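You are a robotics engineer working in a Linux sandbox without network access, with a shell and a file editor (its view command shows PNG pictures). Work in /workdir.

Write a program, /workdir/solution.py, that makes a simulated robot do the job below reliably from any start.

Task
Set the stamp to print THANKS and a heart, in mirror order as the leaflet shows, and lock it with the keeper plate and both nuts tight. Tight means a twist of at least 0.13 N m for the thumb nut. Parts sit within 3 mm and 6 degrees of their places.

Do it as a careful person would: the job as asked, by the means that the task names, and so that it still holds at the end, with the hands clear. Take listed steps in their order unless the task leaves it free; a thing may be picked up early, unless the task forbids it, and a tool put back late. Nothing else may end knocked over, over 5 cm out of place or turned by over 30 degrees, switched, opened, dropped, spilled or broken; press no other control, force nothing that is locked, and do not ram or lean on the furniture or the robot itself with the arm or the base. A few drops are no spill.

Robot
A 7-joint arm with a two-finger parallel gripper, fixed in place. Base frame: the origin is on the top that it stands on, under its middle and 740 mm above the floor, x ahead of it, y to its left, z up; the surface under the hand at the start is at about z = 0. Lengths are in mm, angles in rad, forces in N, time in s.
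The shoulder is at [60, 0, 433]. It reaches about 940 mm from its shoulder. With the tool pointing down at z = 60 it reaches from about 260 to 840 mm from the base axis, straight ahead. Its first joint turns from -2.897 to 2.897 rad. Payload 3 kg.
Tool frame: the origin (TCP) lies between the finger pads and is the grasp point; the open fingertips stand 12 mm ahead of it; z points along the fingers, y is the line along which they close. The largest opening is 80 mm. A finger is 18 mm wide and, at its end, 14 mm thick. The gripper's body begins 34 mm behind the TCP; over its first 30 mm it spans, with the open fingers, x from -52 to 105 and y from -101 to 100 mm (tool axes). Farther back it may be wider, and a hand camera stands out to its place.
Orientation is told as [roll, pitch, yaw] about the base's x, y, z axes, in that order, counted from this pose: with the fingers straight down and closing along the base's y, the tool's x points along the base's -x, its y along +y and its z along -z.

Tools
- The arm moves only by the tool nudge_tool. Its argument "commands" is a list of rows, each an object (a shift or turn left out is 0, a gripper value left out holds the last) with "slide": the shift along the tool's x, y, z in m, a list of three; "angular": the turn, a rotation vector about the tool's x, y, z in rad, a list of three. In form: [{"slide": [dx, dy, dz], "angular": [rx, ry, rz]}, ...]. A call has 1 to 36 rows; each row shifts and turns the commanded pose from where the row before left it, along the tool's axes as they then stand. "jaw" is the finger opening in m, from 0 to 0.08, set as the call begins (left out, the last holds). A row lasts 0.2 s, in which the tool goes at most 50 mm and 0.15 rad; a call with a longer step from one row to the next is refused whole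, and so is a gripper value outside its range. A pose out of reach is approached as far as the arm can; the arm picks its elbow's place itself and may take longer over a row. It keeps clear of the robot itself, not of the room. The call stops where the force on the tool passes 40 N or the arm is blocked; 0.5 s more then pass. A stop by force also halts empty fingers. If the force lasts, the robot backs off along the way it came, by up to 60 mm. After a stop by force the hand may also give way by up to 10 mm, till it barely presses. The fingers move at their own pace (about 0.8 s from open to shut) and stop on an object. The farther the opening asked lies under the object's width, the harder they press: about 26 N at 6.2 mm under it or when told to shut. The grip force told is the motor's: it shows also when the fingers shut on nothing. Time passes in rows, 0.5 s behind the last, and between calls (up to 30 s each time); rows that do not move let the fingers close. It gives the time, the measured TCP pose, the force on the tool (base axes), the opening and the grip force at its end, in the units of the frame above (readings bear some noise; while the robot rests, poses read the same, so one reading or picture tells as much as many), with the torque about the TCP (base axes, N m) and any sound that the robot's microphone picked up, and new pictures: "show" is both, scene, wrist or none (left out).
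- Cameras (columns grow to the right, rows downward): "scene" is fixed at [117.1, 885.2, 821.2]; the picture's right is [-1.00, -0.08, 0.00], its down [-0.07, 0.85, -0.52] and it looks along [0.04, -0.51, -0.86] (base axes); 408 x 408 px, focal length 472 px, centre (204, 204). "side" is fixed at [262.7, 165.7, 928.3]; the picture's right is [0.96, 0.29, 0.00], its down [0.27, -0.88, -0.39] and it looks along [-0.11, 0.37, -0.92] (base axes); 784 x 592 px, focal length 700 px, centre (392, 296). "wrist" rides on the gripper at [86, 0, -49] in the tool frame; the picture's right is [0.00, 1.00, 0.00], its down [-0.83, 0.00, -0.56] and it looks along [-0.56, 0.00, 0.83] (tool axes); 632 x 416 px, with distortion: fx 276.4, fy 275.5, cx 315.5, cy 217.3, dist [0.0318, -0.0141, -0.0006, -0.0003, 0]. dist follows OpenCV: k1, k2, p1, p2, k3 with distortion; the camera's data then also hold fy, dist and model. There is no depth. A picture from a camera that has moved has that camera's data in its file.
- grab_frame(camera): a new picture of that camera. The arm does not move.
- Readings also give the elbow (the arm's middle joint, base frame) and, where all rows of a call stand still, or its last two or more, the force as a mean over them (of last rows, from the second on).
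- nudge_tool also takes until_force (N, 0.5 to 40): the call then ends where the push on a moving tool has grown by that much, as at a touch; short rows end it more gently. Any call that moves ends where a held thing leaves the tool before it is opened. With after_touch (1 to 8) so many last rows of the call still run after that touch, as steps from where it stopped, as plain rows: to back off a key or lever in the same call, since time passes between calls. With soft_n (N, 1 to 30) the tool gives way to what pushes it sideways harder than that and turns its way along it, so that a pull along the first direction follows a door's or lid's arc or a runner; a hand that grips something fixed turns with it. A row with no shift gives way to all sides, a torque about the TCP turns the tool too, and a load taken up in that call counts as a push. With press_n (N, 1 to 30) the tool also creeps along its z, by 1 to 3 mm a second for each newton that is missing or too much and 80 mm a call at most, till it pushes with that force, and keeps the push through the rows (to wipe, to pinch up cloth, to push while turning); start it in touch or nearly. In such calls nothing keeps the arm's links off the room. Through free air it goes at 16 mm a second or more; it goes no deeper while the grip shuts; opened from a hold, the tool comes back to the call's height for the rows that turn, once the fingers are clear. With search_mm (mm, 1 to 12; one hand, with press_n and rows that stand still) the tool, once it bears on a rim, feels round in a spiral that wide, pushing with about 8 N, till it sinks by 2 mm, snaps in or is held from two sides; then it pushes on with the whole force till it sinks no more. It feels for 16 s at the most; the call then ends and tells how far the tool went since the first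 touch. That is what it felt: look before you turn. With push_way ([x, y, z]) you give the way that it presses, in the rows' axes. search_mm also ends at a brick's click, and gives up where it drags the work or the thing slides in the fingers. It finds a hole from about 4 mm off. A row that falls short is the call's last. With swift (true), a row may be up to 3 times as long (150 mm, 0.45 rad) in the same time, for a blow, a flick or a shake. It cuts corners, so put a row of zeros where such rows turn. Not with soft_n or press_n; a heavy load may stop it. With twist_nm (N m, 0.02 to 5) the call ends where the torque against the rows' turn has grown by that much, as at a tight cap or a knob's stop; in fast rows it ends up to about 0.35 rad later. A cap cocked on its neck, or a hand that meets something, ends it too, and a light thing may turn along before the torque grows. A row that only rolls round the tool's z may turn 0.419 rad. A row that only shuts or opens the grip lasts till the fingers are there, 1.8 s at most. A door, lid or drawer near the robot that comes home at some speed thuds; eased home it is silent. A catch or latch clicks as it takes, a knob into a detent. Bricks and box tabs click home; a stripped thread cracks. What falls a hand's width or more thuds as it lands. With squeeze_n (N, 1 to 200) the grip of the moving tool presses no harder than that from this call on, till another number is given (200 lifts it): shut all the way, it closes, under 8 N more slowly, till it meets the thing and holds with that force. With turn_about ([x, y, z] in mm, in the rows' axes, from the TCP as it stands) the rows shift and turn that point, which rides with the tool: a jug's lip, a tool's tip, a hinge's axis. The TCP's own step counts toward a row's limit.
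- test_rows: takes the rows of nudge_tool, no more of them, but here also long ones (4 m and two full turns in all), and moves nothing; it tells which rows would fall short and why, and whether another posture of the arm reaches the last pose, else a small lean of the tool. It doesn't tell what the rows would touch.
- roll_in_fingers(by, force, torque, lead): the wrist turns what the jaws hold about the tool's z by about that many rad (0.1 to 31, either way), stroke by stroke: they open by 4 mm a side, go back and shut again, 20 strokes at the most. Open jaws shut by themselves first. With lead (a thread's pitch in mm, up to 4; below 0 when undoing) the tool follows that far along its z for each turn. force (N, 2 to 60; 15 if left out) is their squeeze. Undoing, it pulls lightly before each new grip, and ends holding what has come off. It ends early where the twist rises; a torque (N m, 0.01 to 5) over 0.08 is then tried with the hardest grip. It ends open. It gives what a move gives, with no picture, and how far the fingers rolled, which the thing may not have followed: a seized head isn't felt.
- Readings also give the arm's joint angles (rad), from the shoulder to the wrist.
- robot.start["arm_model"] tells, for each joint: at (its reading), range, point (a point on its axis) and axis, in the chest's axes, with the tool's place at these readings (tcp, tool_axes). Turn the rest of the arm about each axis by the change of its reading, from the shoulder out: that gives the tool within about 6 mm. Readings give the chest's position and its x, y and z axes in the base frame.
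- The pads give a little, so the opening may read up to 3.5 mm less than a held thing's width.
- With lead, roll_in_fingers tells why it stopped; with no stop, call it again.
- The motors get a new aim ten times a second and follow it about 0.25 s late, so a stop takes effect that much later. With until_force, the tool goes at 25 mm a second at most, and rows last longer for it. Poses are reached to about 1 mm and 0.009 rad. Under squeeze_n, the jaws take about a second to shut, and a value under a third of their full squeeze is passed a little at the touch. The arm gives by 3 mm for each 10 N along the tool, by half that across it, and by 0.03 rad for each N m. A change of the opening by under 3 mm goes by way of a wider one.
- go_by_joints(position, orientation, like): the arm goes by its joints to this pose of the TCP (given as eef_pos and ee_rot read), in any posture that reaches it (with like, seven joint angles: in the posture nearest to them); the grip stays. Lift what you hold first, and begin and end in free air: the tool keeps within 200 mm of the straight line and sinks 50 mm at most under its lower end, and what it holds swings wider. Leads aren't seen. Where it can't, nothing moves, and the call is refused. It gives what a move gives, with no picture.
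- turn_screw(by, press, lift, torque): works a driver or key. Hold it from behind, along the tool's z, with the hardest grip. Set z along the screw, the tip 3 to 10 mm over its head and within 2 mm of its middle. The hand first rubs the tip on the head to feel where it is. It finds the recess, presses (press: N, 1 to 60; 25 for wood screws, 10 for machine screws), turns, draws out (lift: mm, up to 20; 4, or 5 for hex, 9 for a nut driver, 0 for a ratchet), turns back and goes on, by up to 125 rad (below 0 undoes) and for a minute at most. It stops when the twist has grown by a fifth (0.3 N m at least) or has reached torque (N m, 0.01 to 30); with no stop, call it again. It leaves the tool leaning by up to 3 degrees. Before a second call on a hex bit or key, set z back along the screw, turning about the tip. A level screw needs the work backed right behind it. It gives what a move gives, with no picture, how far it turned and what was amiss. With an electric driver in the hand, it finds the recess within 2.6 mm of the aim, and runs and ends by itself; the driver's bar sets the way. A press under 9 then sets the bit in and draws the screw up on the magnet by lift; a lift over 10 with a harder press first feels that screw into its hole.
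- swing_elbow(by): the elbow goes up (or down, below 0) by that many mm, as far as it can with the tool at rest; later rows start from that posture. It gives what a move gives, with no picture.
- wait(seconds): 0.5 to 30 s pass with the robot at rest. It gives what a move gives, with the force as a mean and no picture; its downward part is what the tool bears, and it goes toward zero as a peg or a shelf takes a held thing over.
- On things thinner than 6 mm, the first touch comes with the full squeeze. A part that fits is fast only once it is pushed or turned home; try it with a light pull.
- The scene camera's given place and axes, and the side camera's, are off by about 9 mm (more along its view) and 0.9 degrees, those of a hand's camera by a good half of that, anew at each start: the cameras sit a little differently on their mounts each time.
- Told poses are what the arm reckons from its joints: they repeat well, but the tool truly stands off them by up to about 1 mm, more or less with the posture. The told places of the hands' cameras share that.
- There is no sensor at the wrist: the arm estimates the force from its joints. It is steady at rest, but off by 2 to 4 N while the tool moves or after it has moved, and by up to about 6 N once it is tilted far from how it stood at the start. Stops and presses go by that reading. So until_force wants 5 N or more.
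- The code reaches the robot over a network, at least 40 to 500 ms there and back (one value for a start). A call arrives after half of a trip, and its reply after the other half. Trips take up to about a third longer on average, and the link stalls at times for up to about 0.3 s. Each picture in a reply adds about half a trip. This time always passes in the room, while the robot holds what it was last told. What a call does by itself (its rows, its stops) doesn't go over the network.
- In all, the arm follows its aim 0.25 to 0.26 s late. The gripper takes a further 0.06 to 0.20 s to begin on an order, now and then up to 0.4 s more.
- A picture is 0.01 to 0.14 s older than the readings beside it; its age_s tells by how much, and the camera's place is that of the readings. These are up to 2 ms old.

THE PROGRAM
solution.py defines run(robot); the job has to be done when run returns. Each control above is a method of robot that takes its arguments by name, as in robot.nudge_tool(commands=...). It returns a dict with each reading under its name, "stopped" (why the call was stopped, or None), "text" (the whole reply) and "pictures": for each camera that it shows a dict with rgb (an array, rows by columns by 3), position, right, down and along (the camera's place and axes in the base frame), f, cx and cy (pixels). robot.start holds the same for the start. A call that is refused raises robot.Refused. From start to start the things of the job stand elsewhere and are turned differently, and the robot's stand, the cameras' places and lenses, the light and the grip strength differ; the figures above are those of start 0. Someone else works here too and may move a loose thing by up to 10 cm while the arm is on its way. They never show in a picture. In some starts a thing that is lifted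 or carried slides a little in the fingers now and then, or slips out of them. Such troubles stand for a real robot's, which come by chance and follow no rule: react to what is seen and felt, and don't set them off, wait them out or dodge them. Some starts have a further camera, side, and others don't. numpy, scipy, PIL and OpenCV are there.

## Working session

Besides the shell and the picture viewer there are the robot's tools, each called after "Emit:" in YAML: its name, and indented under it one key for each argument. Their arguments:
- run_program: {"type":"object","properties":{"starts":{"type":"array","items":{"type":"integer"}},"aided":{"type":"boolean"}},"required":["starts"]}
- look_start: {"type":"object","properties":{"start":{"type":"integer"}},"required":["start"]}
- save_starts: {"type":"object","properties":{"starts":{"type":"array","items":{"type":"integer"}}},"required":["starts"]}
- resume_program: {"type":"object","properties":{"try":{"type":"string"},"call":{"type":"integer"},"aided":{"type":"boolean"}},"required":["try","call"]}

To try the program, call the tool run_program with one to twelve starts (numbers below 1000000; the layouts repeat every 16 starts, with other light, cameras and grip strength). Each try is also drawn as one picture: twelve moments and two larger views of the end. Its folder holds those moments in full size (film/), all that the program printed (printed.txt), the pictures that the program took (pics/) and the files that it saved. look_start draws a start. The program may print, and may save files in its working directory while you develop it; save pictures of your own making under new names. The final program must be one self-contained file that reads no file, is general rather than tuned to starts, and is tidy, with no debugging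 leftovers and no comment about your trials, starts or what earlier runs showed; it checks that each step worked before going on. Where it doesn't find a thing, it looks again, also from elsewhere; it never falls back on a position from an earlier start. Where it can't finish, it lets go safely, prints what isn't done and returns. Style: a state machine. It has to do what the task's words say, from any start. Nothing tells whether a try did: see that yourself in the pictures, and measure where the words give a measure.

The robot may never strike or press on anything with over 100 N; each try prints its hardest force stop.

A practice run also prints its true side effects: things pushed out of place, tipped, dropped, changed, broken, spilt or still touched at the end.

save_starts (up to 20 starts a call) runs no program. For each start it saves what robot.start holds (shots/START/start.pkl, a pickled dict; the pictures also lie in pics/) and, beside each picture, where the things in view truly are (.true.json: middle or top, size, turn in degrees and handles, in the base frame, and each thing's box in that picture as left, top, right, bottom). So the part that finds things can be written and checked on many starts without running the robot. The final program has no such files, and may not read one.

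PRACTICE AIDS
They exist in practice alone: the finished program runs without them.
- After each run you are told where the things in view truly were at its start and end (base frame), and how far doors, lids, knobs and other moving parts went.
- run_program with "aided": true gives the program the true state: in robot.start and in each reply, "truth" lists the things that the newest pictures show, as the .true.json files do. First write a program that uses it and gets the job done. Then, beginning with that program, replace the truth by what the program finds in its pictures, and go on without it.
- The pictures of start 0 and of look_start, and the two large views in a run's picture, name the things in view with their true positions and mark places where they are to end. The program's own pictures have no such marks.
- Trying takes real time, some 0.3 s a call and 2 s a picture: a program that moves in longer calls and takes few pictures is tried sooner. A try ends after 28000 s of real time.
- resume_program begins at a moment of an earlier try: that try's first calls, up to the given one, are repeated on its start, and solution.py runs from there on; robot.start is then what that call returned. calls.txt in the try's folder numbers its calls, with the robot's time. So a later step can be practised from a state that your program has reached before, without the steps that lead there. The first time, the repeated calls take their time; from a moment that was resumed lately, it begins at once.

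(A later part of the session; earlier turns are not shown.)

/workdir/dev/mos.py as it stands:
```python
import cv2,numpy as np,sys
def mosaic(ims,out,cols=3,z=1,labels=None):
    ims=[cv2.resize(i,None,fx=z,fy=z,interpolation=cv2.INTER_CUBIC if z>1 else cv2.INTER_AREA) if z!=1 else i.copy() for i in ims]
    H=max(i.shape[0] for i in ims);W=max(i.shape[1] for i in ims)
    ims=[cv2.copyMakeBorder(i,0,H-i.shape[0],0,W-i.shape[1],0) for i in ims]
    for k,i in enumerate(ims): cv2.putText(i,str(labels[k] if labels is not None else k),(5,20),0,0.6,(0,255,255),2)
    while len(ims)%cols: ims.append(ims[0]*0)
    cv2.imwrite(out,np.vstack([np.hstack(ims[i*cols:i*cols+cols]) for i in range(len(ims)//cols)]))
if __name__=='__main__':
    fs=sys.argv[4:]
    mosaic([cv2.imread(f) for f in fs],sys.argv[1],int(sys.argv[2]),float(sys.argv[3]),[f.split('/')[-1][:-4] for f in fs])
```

View /workdir/pics/a.png

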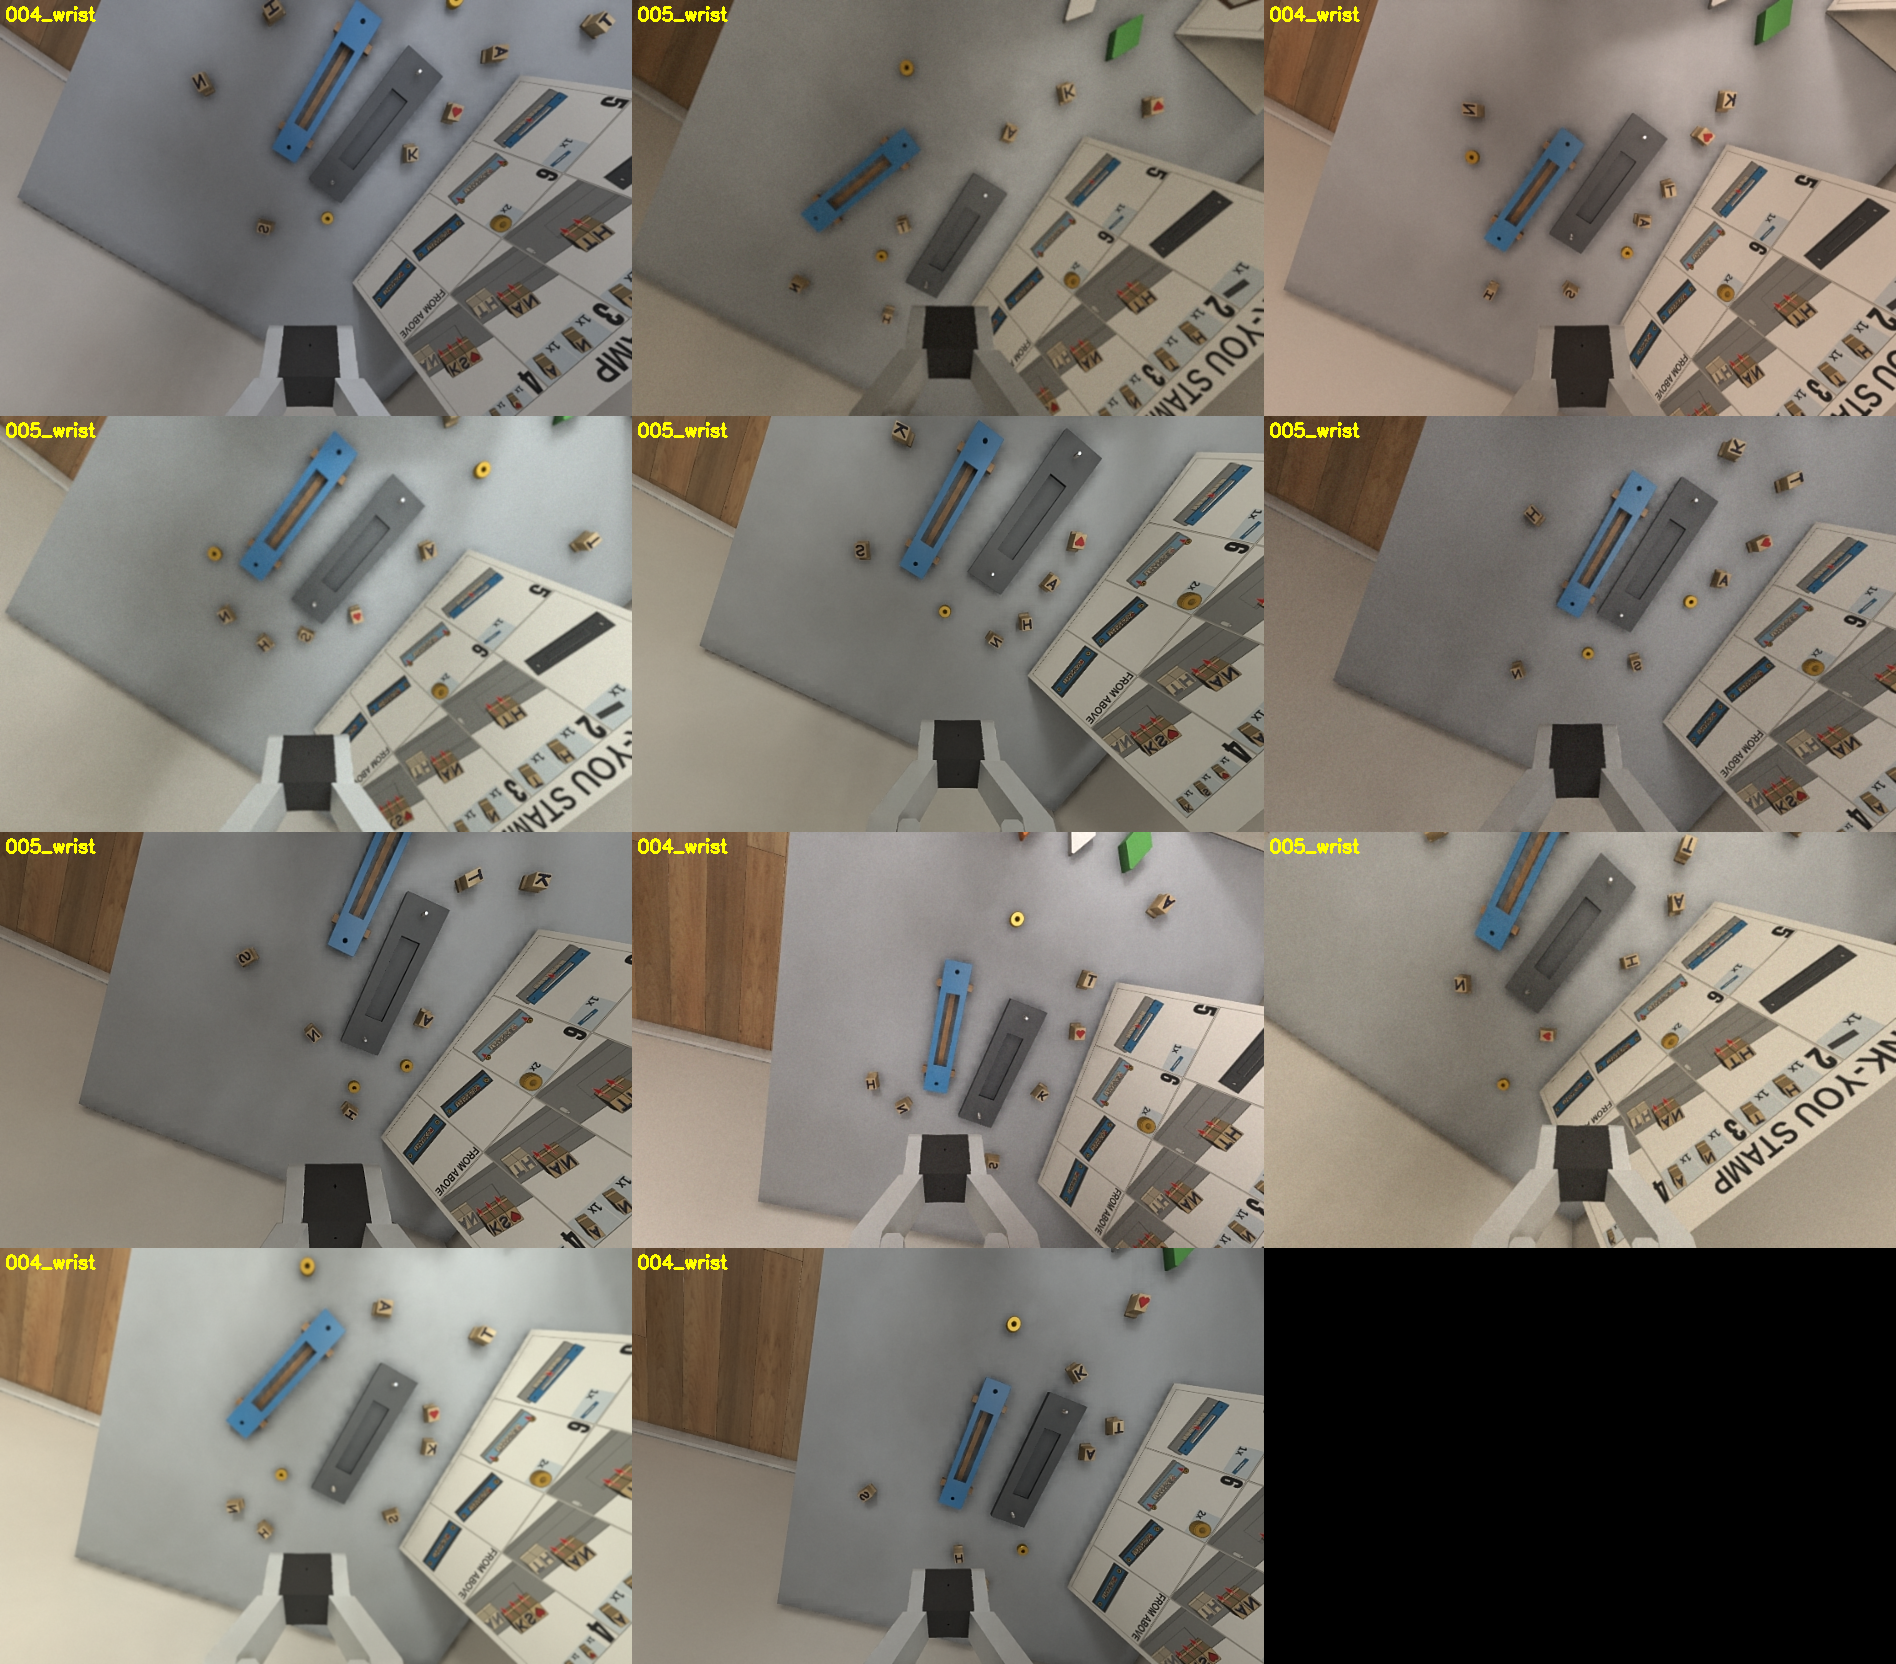

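```bash
cd /workdir; cat dev/fit1.py; python3 - <<'E'
import pickle
L=pickle.load(open('runs/006_start13/log.pkl','rb'))
print(L[5]['text'])
E
grep -v "^go" runs/006_start13/printed.txt | tail -12 | cut -c1-400; head -5 runs/006_start13/calls.txt | cut -c1-300; ls runs/006_start13
```

```text
import sys; sys.path.insert(0,'dev')
from meas import *
from mos import mosaic
LOG=pickle.load(open(sys.argv[1],'rb'))
views=[V(s) for s in LOG[1:] if s['eef_pos'][2]<130][:20]
T={t['name']:t for t in LOG[0]['truth']}
P=dict(fz=14,fx=120,fy=34,px=64,py=15.5,pz=8,pcx=0,pcy=0,sx1=100,sx2=-100,sy=0,sz=28,sr=2.2,kx=116,ky=22,kz=17,wx=64,wy=11.5,hx1=100,hx2=-100,hr=3.5,kt=5)
names=list(P)
def models(P):
    F=np.vstack([rect(P['fx'],P['fy'],P['fz'],24,8,'top'),rect(P['px'],P['py'],P['fz'],16,6,'top',P['pcx'],P['pcy']),rect(P['px'],P['py'],P['pz'],12,4,'in',P['pcx'],P['pcy']),rect(P['fx'],P['fy'],0,12,4,'out'),circ(P['sx1'],P['sy'],P['sz'],P['sr'],10),circ(P['sx2'],P['sy'],P['sz'],P['sr'],10)])
    K=np.vstack([rect(P['kx'],P['ky'],P['kz'],24,8,'top'),rect(P['wx'],P['wy'],P['kz'],16,6,'top'),rect(P['kx'],P['ky'],P['kz']-P['kt'],12,4,'out'),circ(P['hx1'],0,P['kz'],P['hr'],12),circ(P['hx2'],0,P['kz'],P['hr'],12)])
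    return [F,K]
o0=[[*T[n]['centre'][:2],np.radians(T[n]['yaw'])*100] for n in('stamp frame','keeper plate')]
nv=len(views); NC=10
x=np.r_[np.zeros(NC),np.ravel(o0),list(P.values()),np.zeros(nv*6)]; x0=x.copy()
x[:3]=[-2.,0,0]
def unpack(x): return x[:NC],x[NC:NC+6].reshape(2,3),dict(zip(names,x[NC+6:NC+6+len(names)])),x[NC+6+len(names):].reshape(nv,6)
def world(x):
    c,o,P,J=unpack(x); W=[]
    for m,oo in zip(models(P),o):
        R=rz(oo[2]/100); W.append(np.c_[m[:,:3]@R.T+[oo[0],oo[1],0],m[:,3:6]@R.T,m[:,6:9]@R.T])
    return np.vstack(W)
sig=np.r_[[5]*3,[1]*3,[2,2,2,1],[5]*6,[3]*len(names),np.tile([.5,.5,.5,.1,.1,.1],nv)]
sig[NC+6+names.index('fx')]=.01; sig[NC+6+names.index('kz')]=.3
for it,r in enumerate([14,10,7,5,4,3,2,1.5,1.5]):
    c,o,Pp,J=unpack(x); W=world(x); obs=[]
    for v,j in zip(views,J):
        uv=v.proj(W[:,:3],c,j); t=v.proj(W[:,:3]+W[:,3:6]*.1,c,j)-uv; t/=np.linalg.norm(t,axis=1)[:,None]+1e-9; n=np.c_[-t[:,1],t[:,0]]
        R,C=v.pose(c,j); e=C-W[:,:3]; e/=np.linalg.norm(e,axis=1)[:,None]
        ok=((e*W[:,6:9]).sum(1)>0.2)&(uv[:,0]>5)&(uv[:,0]<626)&(uv[:,1]>5)&(uv[:,1]<410)&~fingermask(uv)&((-e@R[:,2])>.4)
        idx=np.where(ok)[0]; d,g,b=search(v,uv[idx],n[idx],r); idx=idx[g]
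        obs.append((idx,uv[idx]+n[idx]*d[g,None],n[idx]))
    s=sig.copy()
    if it<3: s[NC+6:]*=0.05; s[6:NC]*=.01
    def res(x):
        c,o,Pp,J=unpack(x); W=world(x)
        return np.concatenate([((v.proj(W[i,:3],c,j)-q)*n).sum(1) for v,j,(i,q,n) in zip(views,J,obs)])
    for k in range(3):
        r0=res(x); Jm=np.array([(res(x+np.eye(len(x))[i]*1e-3)-r0)/1e-3 for i in range(len(x))]).T if k==0 else Jm
        sc=max(r/6,0.3); w=1/(1+(r0/sc)**2)/ (sc**2*10)
        x=x-np.linalg.solve(Jm.T@(Jm*w[:,None])+np.diag(1/s**2),Jm.T@(w*r0)+(x-x0)/s**2)
    print(r,len(r0),np.median(np.abs(r0)).round(3),x[:NC].round(2))
c,o,Pp,J=unpack(x); print(o.round(2),{k:round(float(v),2) for k,v in Pp.items()}); print(J.round(2))
ims=[]
W=world(x)
for v,j,(i,q,n) in list(zip(views,J,obs))[:6]:
    im=cv2.resize(v.rgb[...,::-1],None,fx=1.5,fy=1.5)
    for u in v.proj(W[i,:3],c,j): cv2.circle(im,tuple(((u+.5)*1.5-.5).round().astype(int).tolist()),1,(0,0,255),-1)
    ims.append(im)
mosaic(ims,'pics/a.png',2)
pickle.dump(c,open('dev/cal13.pkl','wb'))
for v in views[:4]: print((v.tR.T@(v.t-v.tp)).round(2),(v.tR.T@v.R).round(4).ravel())
clock: 12.4
eef_pos: [560.2, 249.9, 39.1]
ee_rot: [0.002, 0.004, 0.084]
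ft_force: [-0.8, -1.2, 0.3]
wrist_torque: [0.31, -0.2, 0.06]
grip_width: 0.0
grip_force: 13.8
joint angles: [0.29, 0.817, 0.133, 2.044, -0.319, 0.304, 0.606]
elbow: [331.0, 92.1, 590.0]
joints allow a turn about the tool's z of: [2.443, -4.712]
chest position: [0.2, -0.1, 433.1]
chest axes: [[1.0, 0.0, 0.0], [0.0, 1.0, 0.0], [0.0, 0.0, 1.0]]
ft_force: [0.5, -0.5, -0.3]
mean force: [0.54, -0.35, -0.26]
wrist_torque: [0.17, 0.02, 0.09]
grip_width: 31.5
grip_force: 0.2
joint angles: [0.079, 0.932, 0.323, 1.841, -0.585, 0.492, -1.166]
elbow: [357.0, 49.0, 558.9]
joints allow a turn about the tool's z of: [4.189, -2.793]
chest position: [0.2, -0.1, 433.1]
chest axes: [[1.0, 0.0, 0.0], [0.0, 1.0, 0.0], [0.0, 0.0, 1.0]]
grip 40 {} 354.7 [606.5, 250.5, 37.4] [0.026, 0.004, 1.976] F [0.6, -0.5, -0.2] [0.16, 0.04, 0.08] w 39.5 0.0 {'mean force': [0.37, -0.48, -0.14]}
[43] go [606.5 250.6  80. ] {'show': 'wrist'} 355.8 [606.7, 250.4, 79.8] [0.024, 0.003, 1.976] F [0.7, -0.6, -0.2] [0.13, 0.03, 0.11] w 39.5 0.0 {}
1 2.2 s nudge_tool
2 3.3 s nudge_tool
3 4.5 s nudge_tool
4 6.6 s nudge_tool
5 7.9 s nudge_tool
calls.txt
film
film.png
log.pkl
pics
printed.txt
solution.py
```

```bash
cd /workdir; ls runs/006_start13/pics/*wrist.png | wc -l; python3 dev/mos.py pics/a.png 3 1 $(ls runs/006_start13/pics/*wrist.png | sed -n '6p;14p;15p;17p;19p;24p;27p;31p;34p')
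```

```text
44
```

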